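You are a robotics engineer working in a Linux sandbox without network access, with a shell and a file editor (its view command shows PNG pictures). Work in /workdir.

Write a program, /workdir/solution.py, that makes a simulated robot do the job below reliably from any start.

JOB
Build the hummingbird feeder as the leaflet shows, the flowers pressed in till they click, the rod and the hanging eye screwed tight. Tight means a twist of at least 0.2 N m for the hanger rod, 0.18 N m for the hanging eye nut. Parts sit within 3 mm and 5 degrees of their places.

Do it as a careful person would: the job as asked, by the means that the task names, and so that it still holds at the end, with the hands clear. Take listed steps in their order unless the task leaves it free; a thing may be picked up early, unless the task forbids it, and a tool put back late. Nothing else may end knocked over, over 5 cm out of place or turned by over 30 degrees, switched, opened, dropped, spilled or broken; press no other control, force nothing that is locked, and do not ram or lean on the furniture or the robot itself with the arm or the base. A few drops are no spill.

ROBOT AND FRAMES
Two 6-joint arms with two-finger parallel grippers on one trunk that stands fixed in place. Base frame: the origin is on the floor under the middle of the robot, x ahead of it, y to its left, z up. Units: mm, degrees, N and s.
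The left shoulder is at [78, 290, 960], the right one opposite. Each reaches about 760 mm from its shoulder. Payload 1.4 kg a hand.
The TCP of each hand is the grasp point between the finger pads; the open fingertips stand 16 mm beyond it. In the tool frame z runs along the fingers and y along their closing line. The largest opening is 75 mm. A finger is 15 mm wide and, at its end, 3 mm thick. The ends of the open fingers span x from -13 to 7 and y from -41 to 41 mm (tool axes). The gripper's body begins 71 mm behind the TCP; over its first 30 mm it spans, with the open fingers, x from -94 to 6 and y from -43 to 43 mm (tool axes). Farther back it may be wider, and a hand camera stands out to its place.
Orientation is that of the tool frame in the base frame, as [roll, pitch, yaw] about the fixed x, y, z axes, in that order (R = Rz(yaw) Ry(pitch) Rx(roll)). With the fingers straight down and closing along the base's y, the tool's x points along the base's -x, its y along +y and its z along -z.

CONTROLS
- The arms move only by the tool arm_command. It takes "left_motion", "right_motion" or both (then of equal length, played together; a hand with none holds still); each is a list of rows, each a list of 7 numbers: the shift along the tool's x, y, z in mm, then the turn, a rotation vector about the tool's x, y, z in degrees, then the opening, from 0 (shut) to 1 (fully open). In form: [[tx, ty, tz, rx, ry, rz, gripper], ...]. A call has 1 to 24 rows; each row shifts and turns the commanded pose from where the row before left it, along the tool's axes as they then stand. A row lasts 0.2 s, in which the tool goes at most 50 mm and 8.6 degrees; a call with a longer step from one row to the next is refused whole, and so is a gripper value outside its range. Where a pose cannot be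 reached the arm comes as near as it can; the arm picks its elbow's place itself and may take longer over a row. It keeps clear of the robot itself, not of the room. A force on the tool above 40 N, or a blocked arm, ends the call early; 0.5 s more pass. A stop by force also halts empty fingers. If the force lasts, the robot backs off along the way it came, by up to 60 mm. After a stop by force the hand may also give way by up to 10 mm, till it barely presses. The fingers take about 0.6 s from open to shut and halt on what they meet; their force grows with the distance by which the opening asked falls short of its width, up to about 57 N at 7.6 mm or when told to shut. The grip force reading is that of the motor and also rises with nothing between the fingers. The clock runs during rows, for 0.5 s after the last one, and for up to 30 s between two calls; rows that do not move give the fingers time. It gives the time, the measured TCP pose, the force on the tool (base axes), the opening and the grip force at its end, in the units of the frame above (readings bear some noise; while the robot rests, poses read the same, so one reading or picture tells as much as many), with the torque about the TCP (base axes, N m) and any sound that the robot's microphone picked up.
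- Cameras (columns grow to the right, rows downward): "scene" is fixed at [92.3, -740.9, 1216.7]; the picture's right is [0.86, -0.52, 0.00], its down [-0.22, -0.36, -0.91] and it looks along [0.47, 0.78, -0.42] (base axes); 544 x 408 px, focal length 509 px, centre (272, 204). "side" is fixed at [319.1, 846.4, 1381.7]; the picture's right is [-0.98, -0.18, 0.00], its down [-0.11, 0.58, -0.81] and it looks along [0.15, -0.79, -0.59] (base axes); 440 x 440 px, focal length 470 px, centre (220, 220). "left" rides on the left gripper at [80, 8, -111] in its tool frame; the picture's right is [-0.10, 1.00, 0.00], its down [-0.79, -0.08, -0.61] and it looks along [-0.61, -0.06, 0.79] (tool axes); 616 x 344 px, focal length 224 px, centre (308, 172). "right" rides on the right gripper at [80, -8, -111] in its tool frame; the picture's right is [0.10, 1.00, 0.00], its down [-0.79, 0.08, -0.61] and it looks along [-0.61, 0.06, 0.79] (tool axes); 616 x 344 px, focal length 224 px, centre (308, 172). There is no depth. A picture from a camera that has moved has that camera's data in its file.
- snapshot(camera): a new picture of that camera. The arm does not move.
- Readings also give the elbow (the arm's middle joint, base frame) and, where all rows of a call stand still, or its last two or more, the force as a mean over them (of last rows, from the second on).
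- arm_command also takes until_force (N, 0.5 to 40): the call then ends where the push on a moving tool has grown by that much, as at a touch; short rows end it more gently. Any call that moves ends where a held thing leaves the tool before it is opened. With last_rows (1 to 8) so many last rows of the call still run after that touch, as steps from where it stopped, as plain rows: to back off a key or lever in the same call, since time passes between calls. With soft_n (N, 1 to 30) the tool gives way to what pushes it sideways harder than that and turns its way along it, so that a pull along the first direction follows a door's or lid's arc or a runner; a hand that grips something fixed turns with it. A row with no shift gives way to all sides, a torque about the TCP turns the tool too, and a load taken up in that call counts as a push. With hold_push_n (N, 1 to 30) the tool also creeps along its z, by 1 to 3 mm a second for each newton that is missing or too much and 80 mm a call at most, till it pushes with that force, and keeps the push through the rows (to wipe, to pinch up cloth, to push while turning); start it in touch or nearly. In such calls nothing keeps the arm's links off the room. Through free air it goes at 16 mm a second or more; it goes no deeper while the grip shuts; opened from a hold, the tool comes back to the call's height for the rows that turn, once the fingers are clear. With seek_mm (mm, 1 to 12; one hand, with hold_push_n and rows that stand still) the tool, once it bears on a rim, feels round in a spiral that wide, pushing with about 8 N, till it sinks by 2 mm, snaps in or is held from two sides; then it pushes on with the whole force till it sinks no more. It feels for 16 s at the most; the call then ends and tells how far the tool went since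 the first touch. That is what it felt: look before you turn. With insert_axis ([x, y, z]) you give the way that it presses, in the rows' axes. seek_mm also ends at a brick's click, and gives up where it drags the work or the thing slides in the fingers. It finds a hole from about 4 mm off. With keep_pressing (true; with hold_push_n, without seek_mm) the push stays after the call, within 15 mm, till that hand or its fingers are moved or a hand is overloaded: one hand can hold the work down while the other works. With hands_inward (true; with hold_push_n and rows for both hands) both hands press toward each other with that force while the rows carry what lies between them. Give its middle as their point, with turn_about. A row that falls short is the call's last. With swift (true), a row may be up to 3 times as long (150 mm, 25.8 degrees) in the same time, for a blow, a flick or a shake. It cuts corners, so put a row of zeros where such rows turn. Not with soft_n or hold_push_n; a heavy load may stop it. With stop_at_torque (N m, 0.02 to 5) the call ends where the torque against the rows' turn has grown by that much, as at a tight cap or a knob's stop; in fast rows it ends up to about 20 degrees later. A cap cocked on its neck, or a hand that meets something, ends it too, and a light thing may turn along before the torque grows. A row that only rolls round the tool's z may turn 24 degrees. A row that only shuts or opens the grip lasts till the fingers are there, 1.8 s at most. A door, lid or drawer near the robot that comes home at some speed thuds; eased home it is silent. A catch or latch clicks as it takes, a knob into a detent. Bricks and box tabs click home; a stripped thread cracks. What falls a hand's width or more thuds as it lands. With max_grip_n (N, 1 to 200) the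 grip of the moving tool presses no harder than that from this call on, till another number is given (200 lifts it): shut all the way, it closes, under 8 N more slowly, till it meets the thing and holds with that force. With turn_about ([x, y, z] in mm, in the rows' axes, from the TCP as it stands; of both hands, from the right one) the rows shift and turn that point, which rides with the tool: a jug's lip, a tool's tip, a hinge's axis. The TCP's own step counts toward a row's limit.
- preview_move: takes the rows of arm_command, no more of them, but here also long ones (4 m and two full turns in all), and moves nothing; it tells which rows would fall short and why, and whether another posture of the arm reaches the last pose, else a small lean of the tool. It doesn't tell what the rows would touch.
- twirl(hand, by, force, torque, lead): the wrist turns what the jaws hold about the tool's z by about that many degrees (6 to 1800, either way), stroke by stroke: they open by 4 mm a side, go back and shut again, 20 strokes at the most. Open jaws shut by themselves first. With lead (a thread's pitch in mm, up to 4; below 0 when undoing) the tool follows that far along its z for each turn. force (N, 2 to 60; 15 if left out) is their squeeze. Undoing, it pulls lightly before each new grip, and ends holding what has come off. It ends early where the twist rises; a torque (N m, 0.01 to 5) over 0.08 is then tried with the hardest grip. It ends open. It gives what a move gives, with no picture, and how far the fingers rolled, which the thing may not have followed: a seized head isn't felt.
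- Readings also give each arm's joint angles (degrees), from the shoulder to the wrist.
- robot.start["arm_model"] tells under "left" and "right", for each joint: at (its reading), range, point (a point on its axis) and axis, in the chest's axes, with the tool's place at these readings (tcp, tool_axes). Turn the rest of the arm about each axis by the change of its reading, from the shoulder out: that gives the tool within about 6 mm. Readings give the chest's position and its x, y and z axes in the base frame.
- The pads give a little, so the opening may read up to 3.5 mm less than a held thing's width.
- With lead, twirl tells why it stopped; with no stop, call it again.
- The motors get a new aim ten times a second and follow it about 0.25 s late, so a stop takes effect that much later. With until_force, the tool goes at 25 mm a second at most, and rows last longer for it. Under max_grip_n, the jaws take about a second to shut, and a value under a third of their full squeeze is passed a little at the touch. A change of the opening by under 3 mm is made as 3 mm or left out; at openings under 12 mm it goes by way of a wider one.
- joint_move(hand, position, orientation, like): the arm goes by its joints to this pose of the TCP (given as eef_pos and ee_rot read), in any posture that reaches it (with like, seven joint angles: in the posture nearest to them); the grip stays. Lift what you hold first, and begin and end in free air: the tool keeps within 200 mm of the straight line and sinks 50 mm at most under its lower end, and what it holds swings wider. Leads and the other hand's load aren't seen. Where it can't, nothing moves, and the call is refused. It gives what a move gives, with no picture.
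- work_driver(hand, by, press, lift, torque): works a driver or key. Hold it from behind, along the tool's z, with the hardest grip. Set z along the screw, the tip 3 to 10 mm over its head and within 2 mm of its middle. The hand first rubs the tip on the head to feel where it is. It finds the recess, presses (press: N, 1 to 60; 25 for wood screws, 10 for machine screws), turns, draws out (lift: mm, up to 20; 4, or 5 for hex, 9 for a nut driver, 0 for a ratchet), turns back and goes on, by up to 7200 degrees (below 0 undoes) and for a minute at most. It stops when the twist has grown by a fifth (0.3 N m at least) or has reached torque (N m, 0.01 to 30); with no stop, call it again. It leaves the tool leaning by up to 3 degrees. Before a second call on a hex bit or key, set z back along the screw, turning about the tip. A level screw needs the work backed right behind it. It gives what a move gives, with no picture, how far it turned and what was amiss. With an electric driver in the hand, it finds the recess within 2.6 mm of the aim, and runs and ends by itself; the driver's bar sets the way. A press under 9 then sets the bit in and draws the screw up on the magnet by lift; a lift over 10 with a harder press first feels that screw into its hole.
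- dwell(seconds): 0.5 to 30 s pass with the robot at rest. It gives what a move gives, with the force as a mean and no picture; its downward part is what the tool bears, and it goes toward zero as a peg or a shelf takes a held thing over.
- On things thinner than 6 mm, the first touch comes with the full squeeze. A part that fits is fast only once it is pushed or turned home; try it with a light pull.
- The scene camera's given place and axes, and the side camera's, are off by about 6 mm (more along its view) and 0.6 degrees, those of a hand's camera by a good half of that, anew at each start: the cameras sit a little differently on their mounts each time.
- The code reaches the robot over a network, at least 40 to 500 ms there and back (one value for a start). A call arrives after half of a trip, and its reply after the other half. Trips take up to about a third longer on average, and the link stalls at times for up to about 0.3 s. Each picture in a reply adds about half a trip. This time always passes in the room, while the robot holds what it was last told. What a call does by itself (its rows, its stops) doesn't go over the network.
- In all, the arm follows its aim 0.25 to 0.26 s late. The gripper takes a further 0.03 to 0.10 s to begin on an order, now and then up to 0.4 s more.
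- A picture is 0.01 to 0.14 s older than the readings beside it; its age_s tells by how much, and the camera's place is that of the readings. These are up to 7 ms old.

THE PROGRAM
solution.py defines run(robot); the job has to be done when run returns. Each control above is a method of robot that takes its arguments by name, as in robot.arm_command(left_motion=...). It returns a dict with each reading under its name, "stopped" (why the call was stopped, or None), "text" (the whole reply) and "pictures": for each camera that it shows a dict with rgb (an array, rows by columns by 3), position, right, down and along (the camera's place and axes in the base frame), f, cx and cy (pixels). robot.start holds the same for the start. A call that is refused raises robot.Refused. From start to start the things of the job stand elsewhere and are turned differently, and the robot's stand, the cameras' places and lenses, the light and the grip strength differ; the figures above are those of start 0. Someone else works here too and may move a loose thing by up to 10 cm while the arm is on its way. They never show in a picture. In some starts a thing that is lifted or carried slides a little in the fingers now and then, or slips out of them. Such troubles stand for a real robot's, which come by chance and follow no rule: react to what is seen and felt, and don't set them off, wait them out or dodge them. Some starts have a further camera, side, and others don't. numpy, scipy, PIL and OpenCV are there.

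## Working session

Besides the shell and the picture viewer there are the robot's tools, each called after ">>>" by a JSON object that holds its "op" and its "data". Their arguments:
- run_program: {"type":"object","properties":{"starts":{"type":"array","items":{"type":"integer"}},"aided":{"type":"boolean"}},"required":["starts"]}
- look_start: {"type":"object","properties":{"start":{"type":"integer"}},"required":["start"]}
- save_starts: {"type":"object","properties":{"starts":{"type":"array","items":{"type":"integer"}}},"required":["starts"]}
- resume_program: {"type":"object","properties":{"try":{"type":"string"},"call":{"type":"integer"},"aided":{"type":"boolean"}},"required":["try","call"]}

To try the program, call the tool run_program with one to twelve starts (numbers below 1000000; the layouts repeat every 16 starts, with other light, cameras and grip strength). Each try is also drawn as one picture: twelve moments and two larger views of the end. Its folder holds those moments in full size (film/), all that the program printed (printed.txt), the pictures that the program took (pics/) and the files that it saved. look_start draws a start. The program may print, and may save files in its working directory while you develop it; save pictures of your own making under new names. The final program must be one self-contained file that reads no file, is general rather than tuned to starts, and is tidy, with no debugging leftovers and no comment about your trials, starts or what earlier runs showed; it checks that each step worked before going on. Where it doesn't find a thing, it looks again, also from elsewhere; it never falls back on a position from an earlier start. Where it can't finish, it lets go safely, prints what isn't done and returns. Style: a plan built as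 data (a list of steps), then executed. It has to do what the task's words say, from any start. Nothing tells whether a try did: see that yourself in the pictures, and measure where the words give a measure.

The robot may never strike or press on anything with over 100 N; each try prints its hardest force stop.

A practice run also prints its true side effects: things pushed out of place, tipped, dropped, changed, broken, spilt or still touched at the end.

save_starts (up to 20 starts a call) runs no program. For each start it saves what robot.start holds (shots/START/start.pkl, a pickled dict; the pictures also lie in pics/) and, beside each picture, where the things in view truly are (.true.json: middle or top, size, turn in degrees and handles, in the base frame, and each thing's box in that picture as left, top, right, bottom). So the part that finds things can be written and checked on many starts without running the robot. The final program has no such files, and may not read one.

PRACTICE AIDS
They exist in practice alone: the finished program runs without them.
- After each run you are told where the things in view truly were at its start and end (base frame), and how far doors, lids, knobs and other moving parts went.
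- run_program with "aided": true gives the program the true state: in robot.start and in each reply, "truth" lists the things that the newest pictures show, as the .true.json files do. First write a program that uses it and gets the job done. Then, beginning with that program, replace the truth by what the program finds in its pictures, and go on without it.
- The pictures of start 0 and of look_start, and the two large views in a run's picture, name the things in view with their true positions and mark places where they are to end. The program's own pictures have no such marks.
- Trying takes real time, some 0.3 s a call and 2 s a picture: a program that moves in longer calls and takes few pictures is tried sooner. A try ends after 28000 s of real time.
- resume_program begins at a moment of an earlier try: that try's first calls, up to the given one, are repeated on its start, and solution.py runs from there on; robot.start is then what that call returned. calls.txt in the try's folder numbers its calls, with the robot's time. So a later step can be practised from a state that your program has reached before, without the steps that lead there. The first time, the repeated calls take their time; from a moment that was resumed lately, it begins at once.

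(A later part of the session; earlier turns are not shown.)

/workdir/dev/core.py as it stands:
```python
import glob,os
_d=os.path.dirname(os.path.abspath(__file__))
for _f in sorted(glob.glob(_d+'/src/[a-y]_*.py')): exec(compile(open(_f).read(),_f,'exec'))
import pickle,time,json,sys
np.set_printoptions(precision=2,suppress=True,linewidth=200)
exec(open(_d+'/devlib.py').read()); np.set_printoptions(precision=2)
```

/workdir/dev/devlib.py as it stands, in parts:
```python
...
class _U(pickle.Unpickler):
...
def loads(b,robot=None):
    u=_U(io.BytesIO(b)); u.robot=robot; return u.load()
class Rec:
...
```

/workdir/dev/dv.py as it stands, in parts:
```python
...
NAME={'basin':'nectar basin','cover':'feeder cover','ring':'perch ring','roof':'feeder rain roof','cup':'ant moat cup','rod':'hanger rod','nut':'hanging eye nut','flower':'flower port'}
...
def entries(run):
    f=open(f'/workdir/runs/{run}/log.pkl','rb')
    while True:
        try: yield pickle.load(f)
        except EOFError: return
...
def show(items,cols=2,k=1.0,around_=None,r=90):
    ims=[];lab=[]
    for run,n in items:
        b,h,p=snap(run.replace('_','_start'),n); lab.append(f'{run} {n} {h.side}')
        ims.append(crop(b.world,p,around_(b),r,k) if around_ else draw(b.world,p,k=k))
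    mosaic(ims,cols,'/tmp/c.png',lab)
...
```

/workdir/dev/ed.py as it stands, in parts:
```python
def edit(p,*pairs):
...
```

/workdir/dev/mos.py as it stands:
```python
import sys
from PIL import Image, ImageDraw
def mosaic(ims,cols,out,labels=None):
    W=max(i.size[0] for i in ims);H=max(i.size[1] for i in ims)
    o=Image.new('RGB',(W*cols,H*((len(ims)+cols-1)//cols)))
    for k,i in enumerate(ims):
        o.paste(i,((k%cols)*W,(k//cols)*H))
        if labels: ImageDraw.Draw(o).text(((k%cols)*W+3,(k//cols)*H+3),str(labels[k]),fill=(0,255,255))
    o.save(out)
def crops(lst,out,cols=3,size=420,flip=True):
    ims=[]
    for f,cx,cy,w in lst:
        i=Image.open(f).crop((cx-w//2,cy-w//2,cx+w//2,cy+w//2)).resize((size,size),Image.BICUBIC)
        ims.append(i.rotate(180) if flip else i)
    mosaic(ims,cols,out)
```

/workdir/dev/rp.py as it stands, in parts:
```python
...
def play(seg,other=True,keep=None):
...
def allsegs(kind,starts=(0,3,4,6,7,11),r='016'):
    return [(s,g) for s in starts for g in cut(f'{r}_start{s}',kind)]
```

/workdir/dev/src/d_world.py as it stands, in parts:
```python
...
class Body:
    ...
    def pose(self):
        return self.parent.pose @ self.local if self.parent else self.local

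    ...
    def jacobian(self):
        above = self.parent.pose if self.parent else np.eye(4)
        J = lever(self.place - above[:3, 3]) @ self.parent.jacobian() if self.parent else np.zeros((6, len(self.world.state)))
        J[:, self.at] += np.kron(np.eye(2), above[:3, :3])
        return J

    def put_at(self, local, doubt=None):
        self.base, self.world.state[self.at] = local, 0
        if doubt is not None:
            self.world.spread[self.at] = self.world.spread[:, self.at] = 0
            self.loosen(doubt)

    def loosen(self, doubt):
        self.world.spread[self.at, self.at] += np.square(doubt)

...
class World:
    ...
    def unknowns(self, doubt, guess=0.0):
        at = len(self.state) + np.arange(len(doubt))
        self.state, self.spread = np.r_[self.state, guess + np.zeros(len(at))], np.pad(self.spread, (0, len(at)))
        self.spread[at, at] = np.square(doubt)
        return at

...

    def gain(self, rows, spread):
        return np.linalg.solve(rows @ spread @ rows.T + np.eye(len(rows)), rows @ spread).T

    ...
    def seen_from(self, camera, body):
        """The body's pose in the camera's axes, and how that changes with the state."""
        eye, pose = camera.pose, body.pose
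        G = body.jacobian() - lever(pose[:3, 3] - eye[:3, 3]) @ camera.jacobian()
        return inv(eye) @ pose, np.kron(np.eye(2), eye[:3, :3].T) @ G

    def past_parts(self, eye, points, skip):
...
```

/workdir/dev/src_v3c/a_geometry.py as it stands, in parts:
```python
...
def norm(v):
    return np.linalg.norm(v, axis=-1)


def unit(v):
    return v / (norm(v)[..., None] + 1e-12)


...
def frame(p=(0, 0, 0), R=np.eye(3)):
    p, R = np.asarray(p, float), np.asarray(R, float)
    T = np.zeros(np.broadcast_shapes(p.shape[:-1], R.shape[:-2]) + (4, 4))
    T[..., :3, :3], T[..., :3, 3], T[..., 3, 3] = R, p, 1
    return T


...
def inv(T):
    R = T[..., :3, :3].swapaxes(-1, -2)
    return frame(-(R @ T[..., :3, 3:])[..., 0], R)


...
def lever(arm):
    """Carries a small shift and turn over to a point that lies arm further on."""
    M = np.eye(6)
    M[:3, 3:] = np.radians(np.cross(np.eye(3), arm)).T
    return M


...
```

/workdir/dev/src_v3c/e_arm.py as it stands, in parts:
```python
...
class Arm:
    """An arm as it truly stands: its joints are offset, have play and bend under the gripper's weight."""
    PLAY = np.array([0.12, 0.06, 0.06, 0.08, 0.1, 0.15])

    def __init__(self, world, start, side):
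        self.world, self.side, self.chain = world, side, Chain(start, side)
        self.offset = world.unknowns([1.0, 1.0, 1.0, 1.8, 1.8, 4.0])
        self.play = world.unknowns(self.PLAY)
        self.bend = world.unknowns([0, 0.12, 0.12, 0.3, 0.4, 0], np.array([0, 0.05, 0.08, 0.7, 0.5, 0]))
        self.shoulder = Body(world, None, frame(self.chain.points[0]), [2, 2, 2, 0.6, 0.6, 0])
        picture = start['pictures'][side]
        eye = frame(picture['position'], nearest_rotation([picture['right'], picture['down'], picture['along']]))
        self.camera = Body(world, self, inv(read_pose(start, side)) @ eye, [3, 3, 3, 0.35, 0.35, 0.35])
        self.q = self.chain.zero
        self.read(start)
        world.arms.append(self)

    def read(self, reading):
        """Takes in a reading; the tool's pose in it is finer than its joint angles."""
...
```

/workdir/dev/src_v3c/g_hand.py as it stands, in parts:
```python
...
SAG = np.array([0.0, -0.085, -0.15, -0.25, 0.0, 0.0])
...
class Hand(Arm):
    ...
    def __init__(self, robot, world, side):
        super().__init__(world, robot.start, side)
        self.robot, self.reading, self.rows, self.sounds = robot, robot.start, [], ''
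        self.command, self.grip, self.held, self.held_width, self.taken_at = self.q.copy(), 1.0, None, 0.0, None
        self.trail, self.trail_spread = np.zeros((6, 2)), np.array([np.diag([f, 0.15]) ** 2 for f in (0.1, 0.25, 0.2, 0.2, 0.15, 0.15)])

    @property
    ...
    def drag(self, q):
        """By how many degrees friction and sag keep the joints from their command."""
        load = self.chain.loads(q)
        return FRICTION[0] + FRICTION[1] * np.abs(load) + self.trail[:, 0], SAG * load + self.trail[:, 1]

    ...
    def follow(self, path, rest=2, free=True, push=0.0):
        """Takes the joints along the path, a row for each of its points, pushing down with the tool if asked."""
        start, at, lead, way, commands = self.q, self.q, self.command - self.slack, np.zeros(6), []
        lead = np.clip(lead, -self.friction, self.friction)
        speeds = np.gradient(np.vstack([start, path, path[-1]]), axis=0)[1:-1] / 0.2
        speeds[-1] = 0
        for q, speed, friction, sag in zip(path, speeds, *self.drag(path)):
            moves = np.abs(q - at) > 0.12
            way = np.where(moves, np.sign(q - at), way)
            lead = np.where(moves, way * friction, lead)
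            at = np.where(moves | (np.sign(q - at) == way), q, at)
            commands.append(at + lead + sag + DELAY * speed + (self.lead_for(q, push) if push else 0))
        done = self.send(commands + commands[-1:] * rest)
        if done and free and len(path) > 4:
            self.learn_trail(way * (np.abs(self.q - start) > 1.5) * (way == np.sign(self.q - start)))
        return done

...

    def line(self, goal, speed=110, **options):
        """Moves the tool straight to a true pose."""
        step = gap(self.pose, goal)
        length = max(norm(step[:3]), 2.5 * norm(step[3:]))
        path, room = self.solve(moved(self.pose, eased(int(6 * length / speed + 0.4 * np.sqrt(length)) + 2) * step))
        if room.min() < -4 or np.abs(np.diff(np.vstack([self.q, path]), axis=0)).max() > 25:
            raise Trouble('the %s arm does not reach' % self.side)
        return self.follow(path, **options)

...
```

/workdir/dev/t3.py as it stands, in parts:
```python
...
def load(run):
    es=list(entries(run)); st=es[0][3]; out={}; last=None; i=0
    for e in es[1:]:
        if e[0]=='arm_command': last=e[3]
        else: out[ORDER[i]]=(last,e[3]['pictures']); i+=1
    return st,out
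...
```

View /tmp/c.png

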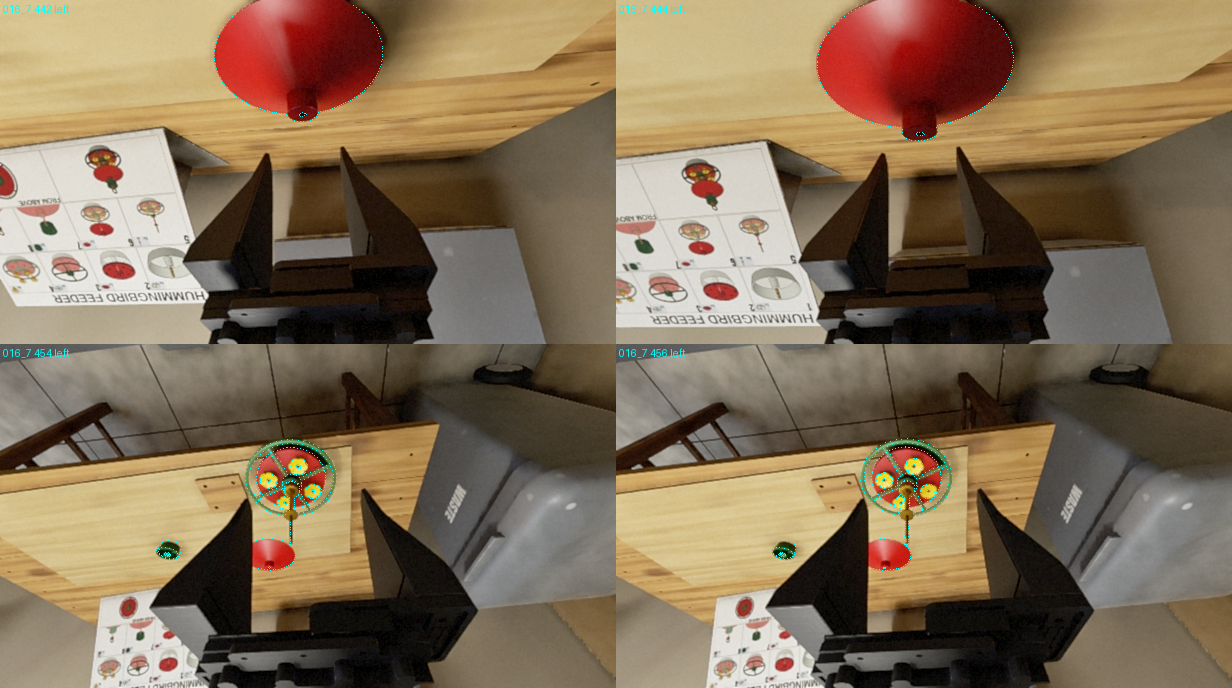

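```bash
cd /workdir/dev; cat /tmp/f.py; python3 /tmp/f.py 016_start6 | cut -c1-260 | head -70
```

```text
import re,sys
for s in sys.argv[1:]:
    L=open(f'/workdir/runs/{s}/log.txt').read().split('\n'); on=False; print('==',s)
    for l in L:
        if 'STEP bring' in l: on=True
        if 'press in flower 4' in l and 'STEP' in l: on=False
        if not on or '   .' in l or 'regain' in l or 'CHECK' in l or 'SOUND' in l or 'confirm' in l: continue
        l=re.sub(r'\s+',' ',l); l=re.sub(r'^\[(\d+) \d+\]',r'\1',l)
        if 'TRUE' in l:
            a,b=l.split('TRUE'); fl=[x for x in b.split('|') if 'flower' in x and ', 42]' not in x]; l=a+' '.join(x.strip()[7:] for x in fl)+' B'+b.split('|')[0][7:]
        print(l[:150].replace(', ',','))
== 016_start6
112 STEP bring the feeder within easy reach True
114 fetch flower [474.6,259.6,748.1] ('left',np.float64(3.2),15)
122 took flower 28.6 [0.3,0.3,0.6,-0.5,-0.9,-0.1]
128 aim 11.38 [-0.2,0.9,-0.0] tilt 0.72 ricofl
131 aim 11.17 [0.5,-0.6,-0.2] tilt 0.62 ricofl
135 dipped -4.07 aside 1.7 tilt 1.38 [39,22,45] yaw -16 tilt 3 B[452,379,778] yaw -177 tilt 0 
136 press 22 snap 0.58 3.1
141 released True 0.71 0.41 1.08 -0.13 True  B[452,379,778] yaw -177 tilt 0 
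141 STEP press in flower 1 True
143 fetch flower [426.1,79.1,747.9] ('left',np.float64(1.2),0)
152 took flower 29.0 [0.8,-0.4,0.2,1.4,0.2,-0.0]
158 aim 9.89 [0.2,1.1,-0.2] tilt 0.87 ricofl
161 aim 9.63 [0.4,0.3,-0.2] tilt 0.97 ricofl
165 dipped 2.32 aside 1.2 tilt 2.17 [-35,-22,50] yaw 59 tilt 1 B[452,379,778] yaw -177 tilt 0 
169 dipped 2.65 aside 1.02 tilt 2.33 [-35,-22,50] yaw 59 tilt 1 B[452,379,778] yaw -177 tilt 0 
173 dipped 2.78 aside 0.75 tilt 2.64 [-35,-22,50] yaw 58 tilt 1 B[452,379,778] yaw -177 tilt 0 
177 aim 8.3 [0.3,-1.5,-0.0] tilt 0.25 ricofl
180 aim 7.76 [1.0,-0.2,-0.5] tilt 0.47 ricofl
183 aim 6.91 [-1.1,0.0,0.6] tilt 0.04 ricofl
186 aim 7.21 [-0.7,0.1,0.4] tilt 0.07 ricofl
190 dipped 3.27 aside 3.33 tilt 0.57 [-33,-22,50] yaw 64 tilt 3 B[452,379,778] yaw -177 tilt 0 
194 dipped 3.36 aside 3.36 tilt 0.62 [-33,-22,50] yaw 63 tilt 3 B[452,379,778] yaw -177 tilt 0 
198 dipped 3.08 aside 3.49 tilt 0.73 [-33,-22,50] yaw 63 tilt 3 B[452,379,778] yaw -177 tilt 0 
202 aim 6.58 [1.2,-0.5,-0.6] tilt 0.47 ricofl
205 aim 7.29 [-2.1,-0.1,1.1] tilt 0.41 ricofl
208 aim 7.61 [-1.0,0.0,0.5] tilt 0.1 ricofl
211 aim 7.98 [-0.1,-0.1,0.0] tilt 0.15 ricofl
215 dipped 3.21 aside 4.65 tilt 1.08 [-32,-22,50] yaw 61 tilt 3 B[452,379,778] yaw -176 tilt 0 
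219 dipped 3.3 aside 4.71 tilt 1.26 [-32,-22,50] yaw 61 tilt 3 B[452,379,778] yaw -176 tilt 0 
223 dipped 3.19 aside 4.69 tilt 1.39 [-32,-22,50] yaw 60 tilt 3 B[452,379,778] yaw -176 tilt 0 
227 aim 7.91 [-0.4,0.9,0.1] tilt 0.26 ricofl
230 aim 7.25 [-0.2,0.1,0.1] tilt 0.28 ricofl
234 dipped 2.86 aside 1.2 tilt 0.8 [-35,-22,50] yaw 60 tilt 3 B[452,379,778] yaw -176 tilt 0 
238 dipped 2.97 aside 1.1 tilt 0.85 [-35,-22,50] yaw 60 tilt 3 B[452,379,778] yaw -176 tilt 0 
242 dipped 2.98 aside 1.07 tilt 1.0 [-36,-22,50] yaw 59 tilt 3 B[452,379,778] yaw -176 tilt 0 
246 aim 8.32 [0.3,1.9,-0.3] tilt 0.1 ricofl
249 aim 8.29 [0.2,0.0,-0.1] tilt 0.58 ricofl
253 dipped 3.41 aside 3.78 tilt 0.98 [-34,-20,50] yaw 61 tilt 4 B[452,379,778] yaw -177 tilt 0 
257 dipped 3.66 aside 3.74 tilt 1.03 [-33,-20,50] yaw 61 tilt 4 B[452,379,778] yaw -177 tilt 0 
261 dipped 3.51 aside 3.9 tilt 1.43 [-33,-20,50] yaw 60 tilt 3 B[452,379,778] yaw -177 tilt 0 
265 aim 7.92 [0.2,-2.6,0.2] tilt 0.35 ricofl
268 aim 8.34 [-0.1,-0.6,0.1] tilt 0.41 ricofl
272 dipped 3.11 aside 2.91 tilt 0.79 [-34,-23,50] yaw 61 tilt 4 B[452,379,778] yaw -176 tilt 0 
276 dipped 3.34 aside 2.79 tilt 0.87 [-34,-23,50] yaw 61 tilt 4 B[452,379,778] yaw -176 tilt 0 
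280 dipped 3.4 aside 2.74 tilt 1.03 [-34,-23,50] yaw 60 tilt 3 B[452,379,778] yaw -176 tilt 0 
281 TROUBLE Could not press in flower 2: the flower does not go in.
296 fetch flower [425.0,79.6,751.1] ('left',np.float64(1.2),0)
298 TROUBLE Could not press in flower 2: the flower is not where it was.
312 fetch flower [465.6,8.8,741.6] ('left',np.float64(1.5),8)
318 missed 0.0
319 TROUBLE Could not press in flower 2: the fingers missed the flower.
328 fetch flower [516.5,251.5,747.5] ('left',np.float64(1.2),0)
337 took flower 29.0 [-1.2,0.4,-1.5,-1.6,0.3,0.1]
343 aim 10.98 [1.2,-1.8,-0.5] tilt 0.16 ricofl
346 aim 9.62 [0.4,-0.9,-0.1] tilt 0.44 ricofl
349 aim 9.62 [-0.2,0.0,0.1] tilt 0.4 ricofl
353 dipped -1.59 aside 0.91 tilt 2.33 [-38,-24,47] yaw -133 tilt 1 B[452,379,778] yaw -176 tilt 0 
357 dipped -2.89 aside 1.09 tilt 2.36 [-38,-23,45] yaw -133 tilt 2 B[452,378,778] yaw -176 tilt 0 
361 dipped -5.29 aside 0.75 tilt 1.94 [-38,-25,43] yaw -134 tilt 1 B[451,378,778] yaw -176 tilt 0 
362 press 22 2.46 0.88
365 press 30 snap 1.43 0.64
370 released True 1.68 0.58 1.58 -0.97 True  B[451,378,778] yaw -176 tilt 0 
370 STEP press in flower 2 True
386 fetch flower [480.0,-0.3,735.1] ('left',np.float64(2.0),15)
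390 TROUBLE Could not press in flower 3: the flower is not where it was.
399 fetch flower [478.0,1.3,738.1] ('left',np.float64(1.9),0)
407 missed 15.7
408 TROUBLE Could not press in flower 3: the fingers missed the flower.
417 fetch flower [580.6,307.1,747.1] ('left',np.float64(2.0),15)
```

```bash
cd /workdir/dev; Q=1 ./lg 016_6 281 319 130 | grep -v "study.*\(ring\|cover\|roof\|cup\|nut\|rod\)" | head -50; cat > /tmp/a.py <<'E'
from dv import *
last=None
for e in entries('016_start6'):
    if e[1]<281: continue
    if e[1]>322: break
    fl=[(t['centre'],t['tilt']) for t in e[3].get('truth') or [] if t['name']==NAME['flower'] and t['centre'][1]<150]
    if fl!=last and fl: last=fl; print(e[1],e[0],fl)
show([('016_6',n) for n in (283,296,298,312,314,316)],cols=3,k=0.85)
E
rm -f /tmp/c.png; python3 - < /tmp/a.py
```

```text
281 TROUBLE Could not press in flower 2: the flower does not go in.
282 . move left [425.9,79.0,802.8] 3.65 spare 2.0
284 . study left flower 0.67
290 . move left [250.0,420.0,990.0] 0.0 spare 5.97
291 . move right [250.0,-380.0,990.0] 0.0 spare 55.0
292 . move left [432.4,372.5,944.3] 10.0 spare 55.0
294 . move left [426.6,77.3,870.3] 10.0 spare 55.0
296 confirm flower 0.98 [424.4,79.9,751.0] 1.94
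296 . study left flower 0.0
296 . study left flower 0.52
296 fetch flower [425.0,79.6,751.1] ('left',(1.2),0)
296 . move left [423.8,80.3,830.6] 0.05 spare 14.06
298 . study left flower 0.0
298 TROUBLE Could not press in flower 2: the flower is not where it was.
300 . move left [250.0,420.0,990.0] 0.0 spare 18.55
301 . move right [250.0,-380.0,990.0] 0.0 spare 55.0
302 . move left [431.8,372.6,944.3] 10.0 spare 55.0
304 . move left [427.4,77.4,870.8] 10.0 spare 55.0
306 confirm flower 0.0 [424.9,79.6,751.1] 0.05
306 . study left flower 0.88
306 . study left flower 0.72
306 . move left [330.0,370.0,1000.0] 0.0 spare 55.0
308 . study left flower 0.0
308 . move left [470.0,300.0,975.0] 12.0 spare 55.0
310 . study left flower 0.91
310 . study left flower 1.0
310 . study left flower 0.0
310 . move left [468.8,12.4,882.2] 10.0 spare 55.0
312 fetch flower [465.6,8.8,741.6] ('left',(1.5),8)
312 . move left [457.7,13.3,821.4] 7.5 spare 9.57
314 . study left flower 0.64
316 . study left flower 0.43
318 missed 0.0
319 TROUBLE Could not press in flower 2: the fingers missed the flower.
283 arm_command [([432.0, 79.0, 779.0], 4)]
285 arm_command [([434.0, 79.0, 761.0], 4)]
286 arm_command [([431.0, 81.0, 756.0], 3)]
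287 arm_command [([432.0, 80.0, 756.0], 1)]
288 arm_command [([432.0, 80.0, 756.0], 0)]
297 arm_command [([476.0, 6.0, 756.0], 180)]
318 arm_command [([490.0, -1.0, 756.0], 180)]
```

View /tmp/c.png

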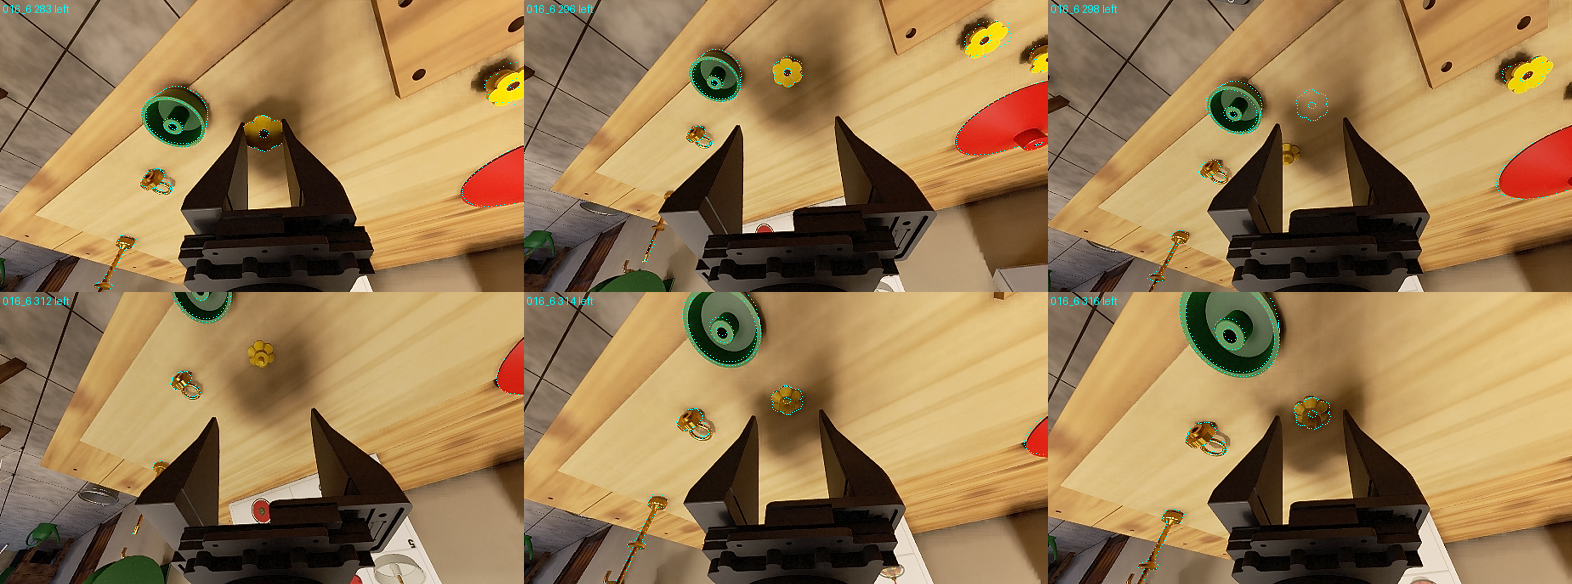

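```bash
cd /workdir/dev; cat > /tmp/a.py <<'E'
from dv import *
for lo,hi in ((85,89),(298,304),(396,400)):
  for e in entries('016_start15'):
    if e[1]<lo: continue
    if e[1]>hi: break
    if e[0]!='arm_command': continue
    r=e[3]; m=np.array(e[2].get('left_motion',[[0]*7]))
    print(e[1],len(m),np.round(norm(m[:8,:3])).astype(int).tolist(),r['left_eef_pos'],r['left_grip_width'],r['left_finger_force'],r['left_contact_force'],r.get('heard'),[(t['name'][-5:],np.array(t['centre']).astype(int).tolist(),t['tilt']) for t in r['truth'] if t['name'] in (NAME['roof'],NAME['cup'],NAME['basin'])])
E
python3 - < /tmp/a.py; grep -l "left the tool" ../runs/01*/log.txt; grep -h "regain" ../runs/016*/log.txt | grep -v "0.0 \[0.0, 0.0, 0.0, 0.0" | cut -c1-100 | head -20
```

```text
85 1 [0] [511.7, 235.7, 817.5] 6.5 54.9 [2.1, -0.3, 3.8] None [('basin', [517, 233, 778], 0), (' roof', [681, 466, 766], 0), ('t cup', [500, 91, 758], 0)]
86 7 [40, 8, 9, 7, 1, 0, 0] [508.7, 236.2, 840.0] 6.5 55.4 [-0.9, 0.3, -3.7] None [('basin', [512, 234, 799], 1), (' roof', [681, 466, 766], 0), ('t cup', [500, 91, 758], 0)]
88 14 [8, 26, 37, 44, 47, 49, 49, 45] [511.8, 235.8, 847.6] 0.0 37.7 [0.8, -1.3, -1.4] None [('basin', [513, 235, 778], 0), (' roof', [681, 466, 766], 0), ('t cup', [500, 91, 758], 0)]
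89 2 [4, 0] [512.3, 235.3, 849.0] 13.9 0.0 [-2.1, 0.2, -0.4] None [('basin', [513, 235, 778], 0), (' roof', [681, 466, 766], 0), ('t cup', [500, 91, 758], 0)]
298 1 [0] [490.9, -42.7, 788.4] 26.5 31.5 [-3.8, 1.9, 0.0] None [('basin', [437, 510, 778], 0), (' roof', [492, -48, 766], 0), ('t cup', [500, 91, 758], 0)]
299 7 [42, 8, 9, 7, 2, 0, 0] [491.1, -41.9, 818.2] 26.5 31.5 [2.1, -1.8, -2.1] None [('basin', [437, 510, 778], 0), (' roof', [492, -48, 794], 0), ('t cup', [500, 91, 758], 0)]
301 17 [10, 24, 36, 57, 61, 66, 68, 67] [530.2, 153.9, 952.9] 0.0 19.7 [0.0, -0.2, -0.1] None [('basin', [437, 510, 778], 0), (' roof', [502, 8, 778], 10), ('t cup', [501, 100, 758], 0)]
302 2 [5, 0] [530.6, 154.2, 953.1] 13.9 0.0 [-1.6, -0.2, -0.3] None [('basin', [437, 510, 778], 0), (' roof', [502, 8, 778], 10), ('t cup', [501, 100, 758], 0)]
303 1 [0] [530.6, 154.1, 953.2] 13.9 0.1 [-1.1, 1.7, -1.5] None [('basin', [437, 510, 778], 0), (' roof', [502, 8, 778], 10), ('t cup', [501, 100, 758], 0)]
304 11 [27, 42, 63, 72, 71, 62, 46, 27] [245.5, 420.2, 992.8] 13.9 0.0 [2.8, 0.0, 0.0] None [('basin', [437, 510, 778], 0), (' roof', [502, 8, 778], 10), ('t cup', [501, 100, 758], 0)]
396 7 [2, 5, 6, 4, 1, 0, 0] [491.8, -43.7, 789.1] 46.9 0.0 [-4.4, 4.0, 0.2] None [('basin', [437, 510, 778], 0), (' roof', [493, -50, 766], 0), ('t cup', [501, 99, 758], 0)]
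397 1 [0] [494.4, -46.3, 790.0] 26.9 30.8 [-3.2, 2.8, 1.1] None [('basin', [437, 510, 778], 0), (' roof', [493, -49, 766], 0), ('t cup', [501, 99, 758], 0)]
398 7 [40, 8, 9, 7, 2, 0, 0] [496.5, -46.9, 820.9] 5.1 0.1 [-0.5, -0.4, -1.6] None [('basin', [437, 510, 778], 0), (' roof', [494, -51, 766], 0), ('t cup', [501, 99, 758], 0)]
399 2 [4, 0] [497.4, -45.8, 821.4] 19.0 0.0 [-1.1, 0.5, -0.2] None [('basin', [437, 510, 778], 0), (' roof', [494, -51, 766], 0), ('t cup', [501, 99, 758], 0)]
400 9 [16, 9, 9, 11, 8, 5, 1, 0] [484.5, -33.0, 861.9] 19.0 0.1 [3.3, -2.9, 0.1] None [('basin', [437, 510, 778], 0), (' roof', [494, -51, 766], 0), ('t cup', [501, 99, 758], 0)]
../runs/015_start5/log.txt
../runs/016_start15/log.txt
[326 558]     regain cup 0.36 0.0 [0.0, 0.0, 0.0, -0.0, 0.0, 0.0]
[165 236]     regain rod 0.44 0.0 [0.0, 0.0, 0.0, -0.0, 0.0, 0.0]
[473 762]     regain cup 0.0 0.0 [0.0, 0.0, 0.0, -0.0, -0.0, 0.0]
[486 779]     regain cup 0.0 0.0 [0.0, 0.0, 0.0, -0.0, -0.0, 0.0]
[489 782]     regain cup 0.0 0.0 [0.0, 0.0, 0.0, -0.0, -0.0, 0.0]
[492 786]     regain cup 0.0 0.0 [0.0, 0.0, 0.0, -0.0, -0.0, 0.0]
[562 750]     regain flower 0.45 0.71 [10.3, -0.0, -4.6, 0.2, 17.4, 1.0]
```

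```bash
cd /workdir/dev; diff -rq src src_v3c; cat fake.py; cat fk.sh fs.py
```

```text
Files src/b_shapes.py and src_v3c/b_shapes.py differ
Files src/c_pictures.py and src_v3c/c_pictures.py differ
Files src/d_world.py and src_v3c/d_world.py differ
Files src/f_finding.py and src_v3c/f_finding.py differ
Files src/i_looking.py and src_v3c/i_looking.py differ
from dv import *
import traceback,core
Looker.trace=Hand.trace=core._tr
class Fake:
    Refused=RuntimeError
    def __init__(s,n):
        s.start=pickle.load(open(f'/workdir/shots/{n}/start.pkl','rb')); s.k={h:Chain(s.start,h) for h in ('left','right')}; s.q={h:k.zero.copy() for h,k in s.k.items()}; s.T={h:k.tool for h,k in s.k.items()}; s.c=dict(s.q); s.t=0; s.w={h:75. for h in s.k}; s.b=None
    def reading(s):
        r=dict(time=s.t,stopped=None,text='',truth=[])
        for h,k in s.k.items():
            T=k.links(s.q[h])[0]; r.update({h+'_eef_pos':T[:3,3],h+'_ee_rot':Rotation.from_matrix(T[:3,:3]).as_euler('xyz',degrees=True),h+'_joint angles':np.insert(s.q[h],2,0),h+'_grip_width':s.w[h],h+'_contact_force':[0,0,0],h+'_ft_torque':[0,0,0],h+'_finger_force':0})
        return r
    def arm_command(s,**kw):
        for h,k in s.k.items():
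            for row in kw.get(h+'_motion',[]):
                assert norm(np.array(row[:3]))<(150 if kw.get('swift') else 50) and norm(np.array(row[3:6]))<(25.8 if kw.get('swift') else 8.6),row
                s.T[h]=s.T[h]@frame(row[:3],rot(row[3:6])); s.c[h]=k.solve(s.T[h],s.c[h])[0]; L=k.loads(s.q[h]); f=FRICTION[0]+FRICTION[1]*abs(L)
                s.q[h]=np.clip(s.q[h],s.c[h]-SAG*L-f,s.c[h]-SAG*L+f); s.t+=.2; s.w[h]=row[6]*75
        s.t+=.7; return s.reading()
    def snapshot(s,camera): s.t+=.3; return dict(text='',pictures={camera:s.start['pictures'][camera]})
def placed(n):
    F=Fake(n); b=Builder(F); th=truth(n); fl=[t for t in th if t['name']==NAME['flower']]
    for name,p in b.parts.items():
        ts=fl[int(name[-1])-1:][:1] if p.kind=='flower' else [t for t in th if t['name']==NAME[p.kind]]
        if not ts: continue
        t=ts[0]; R=rot(t['yaw']*UP)@rot((t['tilt'],0,0))
        for k,P in pickle.load(open('/workdir/dev/layouts.pkl','rb'))[n].items():
            if k.split()[0]==p.kind!='nut' and norm(put(P,p.shape.middle)-t['centre'])<12 and abs(angle(P[:3,2],UP)-t['tilt'])<10: R=P[:3,:3]
        p.put_at(frame(t['centre']-R@p.shape.middle,R),[1]*6); p.known=True
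    return F,b
def dry(n,path,show=False):
    """runs an experiment on the kinematic fake, without pictures"""
    import core,os
    F,b=placed(n); os.makedirs(f'/tmp/fake/start{n}',exist_ok=True); os.chdir(f'/tmp/fake/start{n}'); g=vars(core); g['START']=n; exec(open('/workdir/dev/'+path).read(),g)
    R=Rec(F); R.b=b; b.robot=R; t0=time.process_time()
    for h in b.hands: h.robot=R
    for p in b.parts.values(): p.sure=True
    K=type(b); K.study=lambda s,pic,parts:[p for p in parts if p.known]
    def ov(s,h,wanted=None):
        h.picture()
        for p in s.world.things(): p.sure=True
    K.overview=ov; World.track=lambda *a,**k:.8; World.turn_to_fit=lambda *a:0.; Rec.mark=lambda s,name:s.say('CHECKPOINT',name)
    sf=Hand.set_fingers
    def set_fingers(s,w,force=None):
        if w==0:
            d,w=min([(norm(put(p.pose,H[p.kind].height*UP)-s.pose[:3,3]),H[p.kind].width-1) for p in b.world.things() for H in (HOLDS,KNOBS) if p.kind in H])
        return sf(s,w,force)
    Hand.set_fingers=set_fingers; Hand.lead_for=lambda s,q,f,point=None:np.zeros(6)
    pr=Hand.press
    def press(s,point,force): pr(s,point,force); s.sounds+='snap'*(force>20)
    Hand.press=press; Hand.twist=property(lambda s:.4*any(p.fitted and p.kind in THREADED and Mount(p).height<.6 and norm(put(p.pose,KNOBS[p.kind].height*UP)-s.pose[:3,3])<15 for p in b.world.things()))
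    def most(s):
        J=s.chain.jacobian(s.q)[1]; lag=J@(-J[2]/np.radians(1000)/STIFFNESS); return min(105/norm(lag[:3]),18/norm(lag[3:]))
    Hand.most_push=most
    st=K.start_thread
    def start_thread(s,h,m):
        pose=h.pose; st(s,h,m); h.line(raised(h.pose,pose[2,3]-h.pose[2,3])); return True
    K.start_thread=start_thread
    g['fresh']=lambda robot:(R,b); g['resume']=lambda robot,path:(R,b); g['run'](F)
    t=open('log.txt').read(); L=t.split('\n')
    return '\n'.join(l for l in L if show and '      .' not in l or any(k in l for k in KEYS))+('\n'+t[-500:] if 'Traceback' in t and 'gave up' not in t else '')+f'\n== {n} {F.t:.0f}s cpu {time.process_time()-t0:.0f}'
KEYS=os.environ.get('KEYS','TROUBLE,relay,stroke ').split(',')
def _d(n): return dry(int(n),sys.argv[1],n.startswith('0') and len(n)>1)
if __name__=='__main__':
    from multiprocessing import Pool
    with Pool(2,maxtasksperchild=1) as P:
        for o in P.imap(_d,sys.argv[2:]): sys.stdout.write(o+'\n')
#!/bin/bash
# fk.sh eN.py layouts... : compact dry runs
cd /workdir/dev; KEYS=${KEYS:-'TROUBLE,relay,stroke ,fetch nut,spare -'} python3 fake.py "$@" 2>&1 | grep -v "spare -[0-3]\.\|spare -0" | sed 's/np.float64//g; s/ before.*//; s/^\[[0-9 ]*\] *//' | cut -c1-130 | uniq | awk '{printf "%s; ", $0} /^==/{print ""}'
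import sys,re
for n in sys.argv[1:]:
    o=[]; L=open(f'/tmp/fake/start{n}/log.txt').read().replace('np.float64','')
    for l in L.split('\n'):
        l=re.sub(r'^\[[0-9 ]*\] *','',l); w=l.split()
        if not w: continue
        f=lambda s:re.findall(r'-?[0-9.]+',s)
        if w[0]=='fetch':
            m=re.search(r"\('(.).*?, \(?([0-9.]+)\)?, (-?\d+)",l); o.append(f"{w[1][:3]}:{m[1]}{m[3]}°/{m[2]}" if m else w[1][:3]+':None')
        elif w[0]=='relay': p=f(l[l.index('['):]); o.append(f"→{w[2][0]}({float(p[0]):.0f},{float(p[1]):.0f}{'' if w[-1]=='True' else ',lying'})")
        elif w[0]=='carry': o.append(f'CARRY {w[1][0]}{float(w[3]):.0f}°')
        elif w[0]=='stroke': o.append(f'[{w[1][0]}{float(w[2]):.0f}° span {float(w[3])-float(w[4]):.0f}]')
        elif w[0]=='leg' and not o[-1].startswith('max'): o.append(f'max{float(w[-1]):.0f}N')
        elif w[0]=='TROUBLE': o.append('!!'+l[18:])
        elif w[0]=='move' and float(w[-1])<-4: o.append(f'spare{w[-1]}')
        elif 'Error' in l: o.append(l)
    print(n,' '.join(o),re.findall(r'\[\d+ (\d+)\]',L)[-1]+'s')
```

```bash
cd /workdir/dev; cat rp.py; ls cache; ls /tmp/*.pkl
```

```text
from dv import *
import re,os
np.set_printoptions(precision=1,suppress=True,linewidth=200)
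def segs(run,kind):
    """(first snapshot before the grasp, end) for each insertion"""
    o=[];t=None
    for l in open(f'/workdir/runs/{run}/log.txt'):
        m=re.match(r'\[(\d+) ',l)
        if not m: continue
        n=int(m[1])
        if f'took {kind}' in l: t=n
        elif t and (' dipped ' in l): 
            if not o or o[-1][0]!=t: o.append([t,n])
        elif ' took ' in l: t=None
    return o
def cut(run,kind):
    f=f'/tmp/seg_{run}_{kind}.pkl'
    if not os.path.exists(f):
        S=segs(run,kind); out=[[] for _ in S]
        for e in entries(run):
            for k,(a,b) in enumerate(S):
                if a<=e[1]<=b: out[k].append(e if e[1]==a else e[:4]+(None,))
        pickle.dump(out,open(f,'wb'))
    return pickle.load(open(f,'rb'))
def play(seg,other=True,keep=None):
    b=loads(seg[0][4]); hand=b.left if b.left.held else b.right; part=hand.held; Q=[]
    for e in seg:
        if e[0]=='arm_command':
            for a in b.hands: a.read(e[3])
        elif e[2]['camera']!='scene':
            h=getattr(b,e[2]['camera'])
            if h is hand or other:
                p=Picture(h.camera,e[3]['pictures'][h.side]); b.study(p,b.built()); seen=b.study(p,[part]); Q.append((h is hand,bool(seen)))
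                if keep is not None: keep[h is hand]=p
        else:
            m=min([Mount(part,k) for k in range(4)] if part.kind=='flower' else [Mount(part)],key=lambda m:m.aside); T=e[3]['truth']; B=[t for t in T if t['name']==NAME['basin']][0]['centre']
            mid=put(part.pose,part.shape.middle)-put(b.basin.pose,b.basin.shape.middle)
            t=min([t for t in T if t['name']==NAME[part.kind]],key=lambda t:norm(np.subtract(t['centre'],B)-mid))
            d=mid-np.subtract(t['centre'],B); x=unit(hand.pose[:3,0]*[1,1,0]); Q=np.array(Q)
            return b,np.array([d@x,d@np.cross(UP,x),d[2],m.tilt,t['tilt'],Q[~Q[:,0],1].sum()])
def allsegs(kind,starts=(0,3,4,6,7,11),r='016'):
    return [(s,g) for s in starts for g in cut(f'{r}_start{s}',kind)]
nut.pkl
/tmp/R0.pkl
/tmp/ck_cover.pkl
/tmp/ck_cup.pkl
/tmp/ck_flower.pkl
/tmp/ck_pressed.pkl
/tmp/ck_ring.pkl
/tmp/ck_rod.pkl
/tmp/ck_roof.pkl
/tmp/ck_stroke0.pkl
/tmp/ck_stroke1.pkl
/tmp/ck_stroke10.pkl
/tmp/ck_stroke11.pkl
/tmp/ck_stroke2.pkl
/tmp/ck_stroke3.pkl
/tmp/ck_stroke4.pkl
/tmp/ck_stroke5.pkl
/tmp/ck_stroke6.pkl
/tmp/ck_stroke7.pkl
/tmp/ck_stroke8.pkl
/tmp/ck_stroke9.pkl
/tmp/ck_survey.pkl
/tmp/ck_turned.pkl
/tmp/jd.pkl
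/tmp/log.pkl
/tmp/miss.pkl
/tmp/moves.pkl
/tmp/nut.pkl
/tmp/r.pkl
/tmp/seg_016_start0_flower.pkl
/tmp/seg_016_start11_flower.pkl
/tmp/seg_016_start3_flower.pkl
/tmp/seg_016_start4_flower.pkl
/tmp/seg_016_start6_flower.pkl
/tmp/seg_016_start7_flower.pkl
/tmp/t4.pkl
```

```bash
cd /workdir/dev; python3 - <<'E'
from ed import edit
edit('d_world.py',
("""        eye, pose = camera.pose, body.pose
        G = body.jacobian() - lever(pose[:3, 3] - eye[:3, 3]) @ camera.jacobian()
        return inv(eye) @ pose, np.kron(np.eye(2), eye[:3, :3].T) @ G
""","""        eye, pose, arm = camera.pose, body.pose, camera.parent
        G = np.kron(np.eye(2), eye[:3, :3].T) @ (body.jacobian() - lever(pose[:3, 3] - eye[:3, 3]) @ camera.jacobian())
        sight = unit(inv(camera.local)[:3, 3]) * (body is arm.held)
        G[:3, arm.misjudged] = sight
        return frame(sight * self.state[arm.misjudged]) @ inv(eye) @ pose, G
"""),
("""    def gain(self, rows, spread):""","""    def forget(self, at, doubt, guess=0.0):
        self.state[at] = guess
        self.spread[at] = self.spread[:, at] = 0
        self.spread[at, at] = np.square(doubt)

    def gain(self, rows, spread):"""),
("""        self.base, self.world.state[self.at] = local, 0
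        if doubt is not None:
            self.world.spread[self.at] = self.world.spread[:, self.at] = 0
            self.loosen(doubt)
""","""        self.base, self.world.state[self.at] = local, 0
        if doubt is not None:
            self.world.forget(self.at, doubt)
"""))
edit('e_arm.py',
('''    """An arm as it truly stands: its joints are offset, have play and bend under the gripper's weight."""''',
'''    """An arm as it truly stands: its joints are offset, have play and bend under the gripper's weight.

    Its camera always has the same view of a held part, so it misjudges that part's distance by the same amount each time.
    """'''),
("""        self.q = self.chain.zero
        self.read(start)""","""        self.q, self.held, self.misjudged = self.chain.zero, None, world.unknowns([0.0])[0]
        self.read(start)"""))
edit('g_hand.py',("self.command, self.grip, self.held, self.held_width, self.taken_at = self.q.copy(), 1.0, None, 0.0, None","self.command, self.grip, self.held_width, self.taken_at = self.q.copy(), 1.0, 0.0, None"))
s=open('devlib.py').read()
s=s.replace("u=_U(io.BytesIO(b)); u.robot=robot; return u.load()","""u=_U(io.BytesIO(b)); u.robot=robot; o=u.load()
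    for h in getattr(o,'hands',()):
        if not hasattr(h,'misjudged'): h.misjudged=o.world.unknowns([0.0])[0]
        if h.trail.ndim>1: h.trail=h.trail[:,0]
    return o""")
open('devlib.py','w').write(s)
s=open('rp.py').read()
s=s.replace("def play(seg,other=True,keep=None):","def play(seg,other=True,keep=None,bias=(0,0),loose=None):").replace("part=hand.held; Q=[]\n","part=hand.held; Q=[]; b.world.forget(hand.misjudged,*bias)\n    if loose: part.loosen(loose)\n")
open('rp.py','w').write(s)
edit('g_hand.py',
("        self.trail, self.trail_spread = np.zeros((6, 2)), np.array([np.diag([f, 0.15]) ** 2 for f in (0.1, 0.25, 0.2, 0.2, 0.15, 0.15)])\n","        self.trail = np.zeros(6)\n"),
("FRICTION[1] * np.abs(load) + self.trail[:, 0], SAG * load + self.trail[:, 1]","FRICTION[1] * np.abs(load) + self.trail, SAG * load"),
("        if done and free and len(path) > 4:","    def line(self, goal","""        if done and free:
            self.catch_up(way * (np.abs(self.q - start) > 0.4) * (way == np.sign(self.q - start)))
        return done

    def catch_up(self, way):
        \"\"\"The rows only shift the robot's command, which so drifts off. After a free move, the joints show where it lies.\"\"\"
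        lead = self.command - self.slack
        misses = lead - np.where(way, way * self.friction, np.clip(lead, -self.friction, self.friction))
        usual = np.clip(misses, -0.6, 0.6)
        self.trail = np.clip(self.trail + 0.06 * way * usual, -0.25, 0.4)
        self.command = self.command - 0.25 * usual - np.where(np.abs(misses) > 1.6, 1, 0.5) * (misses - usual)

"""))
E
cat > /tmp/a.py <<'E'
from rp import *
from multiprocessing import Pool
S=allsegs('flower')
def job(a):
    other,bias,loose=a
    R=np.array([play(g,other,None,bias,loose)[1] for s,g in S])
    return a,R
if __name__=='__main__':
  with Pool(2) as P:
    for a,R in P.imap(job,[(False,(0,0),None),(False,(2.0,-1.5),None),(False,(1.0,-1.8),None),(True,(0,0),None),(True,(2.0,-1.5),None),(True,(1.2,-1.5),None)]):
        print(a,len(R),'mean',R[:,:3].mean(0).round(2),'sd',R[:,:3].std(0).round(2),'rms xy',np.sqrt((R[:,:2]**2).sum(1).mean()).round(2),'tilt err',np.abs(R[:,3]-R[:,4]).mean().round(2),'with other',(R[:,5]>0).sum(),R[R[:,5]>0,:3].mean(0).round(2) if a[0] else '',R[R[:,5]>0,:3].std(0).round(2) if a[0] else '',flush=True)
E
cp /tmp/a.py t_a.py; time python3 t_a.py
```

```text
(False, (0, 0), None) 29 mean [0.8 0.1 0.8] sd [1.2 1.2 3.4] rms xy 1.85 tilt err 7.27 with other 0  
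(False, (2.0, -1.5), None) 29 mean [ 0.1  0.2 -0.2] sd [1.1 1.2 3.3] rms xy 1.66 tilt err 7.25 with other 0  
(False, (1.0, -1.8), None) 29 mean [ 0.2  0.2 -0.1] sd [1.1 1.2 3.3] rms xy 1.68 tilt err 7.3 with other 0  
(True, (0, 0), None) 29 mean [0.5 0.2 0.4] sd [1.2 1.3 3.3] rms xy 1.81 tilt err 7.21 with other 8 [-0.6  0.5  0.1] [1.1 1.6 0.2]
(True, (2.0, -1.5), None) 29 mean [-0.2  0.2 -0.4] sd [1.1 1.4 3.2] rms xy 1.76 tilt err 7.13 with other 8 [-0.8  0.4 -0.2] [1.2 1.7 0.4]
(True, (1.2, -1.5), None) 29 mean [-0.1  0.2 -0.2] sd [1.  1.3 3.2] rms xy 1.71 tilt err 7.13 with other 8 [-0.8  0.5 -0.1] [1.2 1.7 0.4]
real	4m30.980s
user	8m48.557s
sys	0m3.805s
```

```bash
cd /workdir/dev; cat > t_a.py <<'E'
from rp import *
from multiprocessing import Pool
S=allsegs('flower')
def job(a):
    other,bias,loose=a
    return a,np.array([play(g,other,None,bias,loose)[1] for s,g in S])
if __name__=='__main__':
  with Pool(2) as P:
    O=P.map(job,[(False,(0,0),None),(False,(1.5,-1.8),None),(True,(0,0),None),(True,(1.5,-1.8),None)])
  pickle.dump(O,open('/tmp/O.pkl','wb'))
  for i,(s,g) in enumerate(S): print(s,g[0][1],*[R[i,:3] for a,R in O],O[3][1][i,3:])
  ok=np.abs(O[3][1][:,3]-O[3][1][:,4])<10
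  for a,R in O: print(a,R[ok,:3].mean(0).round(2).tolist(),R[ok,:3].std(0).round(2).tolist())
E
time python3 t_a.py
```

```text
0 108 [1.  0.4 0.9] [ 0.1  0.6 -0.3] [1.  0.4 0.9] [ 0.1  0.6 -0.3] [2.5 1.  0. ]
0 139 [0.  0.5 1.2] [-0.4  0.5  0.6] [0.  0.5 1.2] [-0.4  0.5  0.6] [1.8 1.  0. ]
0 168 [ 0.4 -0.7  1.6] [-1.  -0.5 -0.3] [ 0.4 -0.7  1.6] [-1.  -0.5 -0.3] [1.6 2.  0. ]
0 323 [ 0.5 -0.9  1.9] [-0.5 -0.8  0.7] [ 0.5 -0.9  1.9] [-0.5 -0.8  0.7] [1.5 3.  0. ]
0 458 [ 0.6 -0.5  1.8] [-0.  -0.4  1.1] [ 0.6 -0.5  1.8] [-0.  -0.4  1.1] [1.6 1.  0. ]
0 563 [ 0.6 -1.9  1.3] [ 0.2 -1.8  1. ] [ 0.6 -1.9  1.3] [ 0.2 -1.8  1. ] [0.2 2.  0. ]
3 115 [0.2 1.7 3. ] [-0.2  1.9  1.4] [0.2 1.7 3. ] [-0.2  1.9  1.4] [1.5 2.  0. ]
3 211 [2.5 0.5 1.7] [1.5 0.2 0. ] [2.5 0.5 1.7] [1.5 0.2 0. ] [3.9 5.  0. ]
3 254 [2.  0.  1.3] [ 1.  -0.1 -0.1] [2.  0.  1.3] [ 1.  -0.1 -0.1] [2.4 4.  0. ]
3 388 [ 3.  -0.5  2.6] [ 1.3 -0.3  0.5] [ 3.  -0.5  2.6] [ 1.3 -0.3  0.5] [4.3 1.  0. ]
3 589 [0.7 1.1 2.9] [0.3 1.2 2. ] [0.7 1.1 2.9] [0.3 1.2 2. ] [0.8 1.  0. ]
4 83 [3.  2.5 3.2] [0.9 2.5 0.9] [-0.1  2.3  0.1] [ 0.   2.5 -0. ] [1.1 1.  4. ]
4 125 [ 0.7 -0.1  0.9] [ 0.4  0.  -0.1] [ 0.2 -0.1  0.1] [ 0.2 -0.1 -0.1] [0.8 0.  6. ]
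4 166 [-1.  -1.2  1.9] [-1.8 -1.3  0.7] [-2.3 -1.2  0.1] [-2.7 -1.3 -0.6] [1.6 2.  5. ]
4 217 [-0.2 -0.5  0.2] [-0.9 -0.5 -0.4] [-1.1  0.5 -0.2] [-2.   0.4 -1.2] [2.6 2.  5. ]
6 122 [ 1.5 -0.3  0.2] [ 0.9 -0.3 -0.2] [ 1.5 -0.3  0.2] [ 0.9 -0.3 -0.2] [1.5 3.  0. ]
6 152 [ 1.  -0.   1.5] [-0.1 -0.1  0.1] [ 1.  -0.   1.5] [-0.1 -0.1  0.1] [1.1 1.  0. ]
6 337 [-0.1 -1.1  0.3] [-1.1 -0.8 -0.9] [-0.1 -1.1  0.3] [-1.1 -0.8 -0.9] [2.2 1.  0. ]
6 425 [ 0.4 -1.7  0.8] [-0.5 -1.6  0.1] [ 0.4 -1.7  0.8] [-0.5 -1.6  0.1] [0.3 1.  0. ]
6 531 [  2.8   0.6 -16.5] [  2.5   0.7 -16.5] [  2.8   0.6 -16.5] [  2.5   0.7 -16.5] [  2.4 176.    0. ]
7 117 [0.7 1.6 1.3] [0.1 1.7 0.7] [0.7 1.6 1.3] [0.1 1.7 0.7] [2.4 2.  0. ]
7 170 [-0.2  0.8  0.4] [-0.5  0.9 -0. ] [-0.2  0.8  0.4] [-0.5  0.9 -0. ] [3.3 3.  0. ]
7 208 [ 0.1 -0.9  0.6] [-0.7 -0.8  0.1] [ 0.1 -0.9  0.6] [-0.7 -0.8  0.1] [1.8 3.  0. ]
7 257 [0.7 0.2 0.7] [0.5 0.2 0.3] [0.7 0.2 0.7] [0.5 0.2 0.3] [3. 3. 0.]
11 92 [ 3.6 -1.   2.8] [ 3.3 -1.   2.5] [ 0.9 -0.8  0. ] [ 0.7 -1.2 -0.1] [2.1 4.  4. ]
11 129 [0.2 2.9 2.8] [-0.6  3.5  1.4] [-0.   2.6  2.2] [-0.9  3.5  0.9] [1.2 7.  0. ]
11 337 [ 0.7 -0.2  0.4] [-0.1 -0.3 -0.9] [ 0.6 -0.6  0.2] [ 0.7 -0.6  0.1] [3.5 4.  4. ]
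11 368 [-1.3  0.5 -0.1] [-1.8  0.6 -0.4] [-1.4  0.3 -0.2] [-1.7  0.3 -0.3] [1.5 3.  3. ]
11 403 [-0.2  1.7  0.8] [-0.3  1.7  0.8] [-1.7  3.8  0.4] [-1.7  3.8  0.4] [2.6 3.  8. ]
(False, (0, 0), None) [0.76, 0.1, 1.39] [1.14, 1.18, 0.95]
(False, (1.5, -1.8), None) [-0.01, 0.18, 0.4] [1.03, 1.23, 0.79]
(True, (0, 0), None) [0.39, 0.18, 1.02] [1.11, 1.3, 0.92]
(True, (1.5, -1.8), None) [-0.24, 0.25, 0.21] [0.99, 1.39, 0.66]
real	2m40.739s
user	5m14.404s
sys	0m2.422s
```

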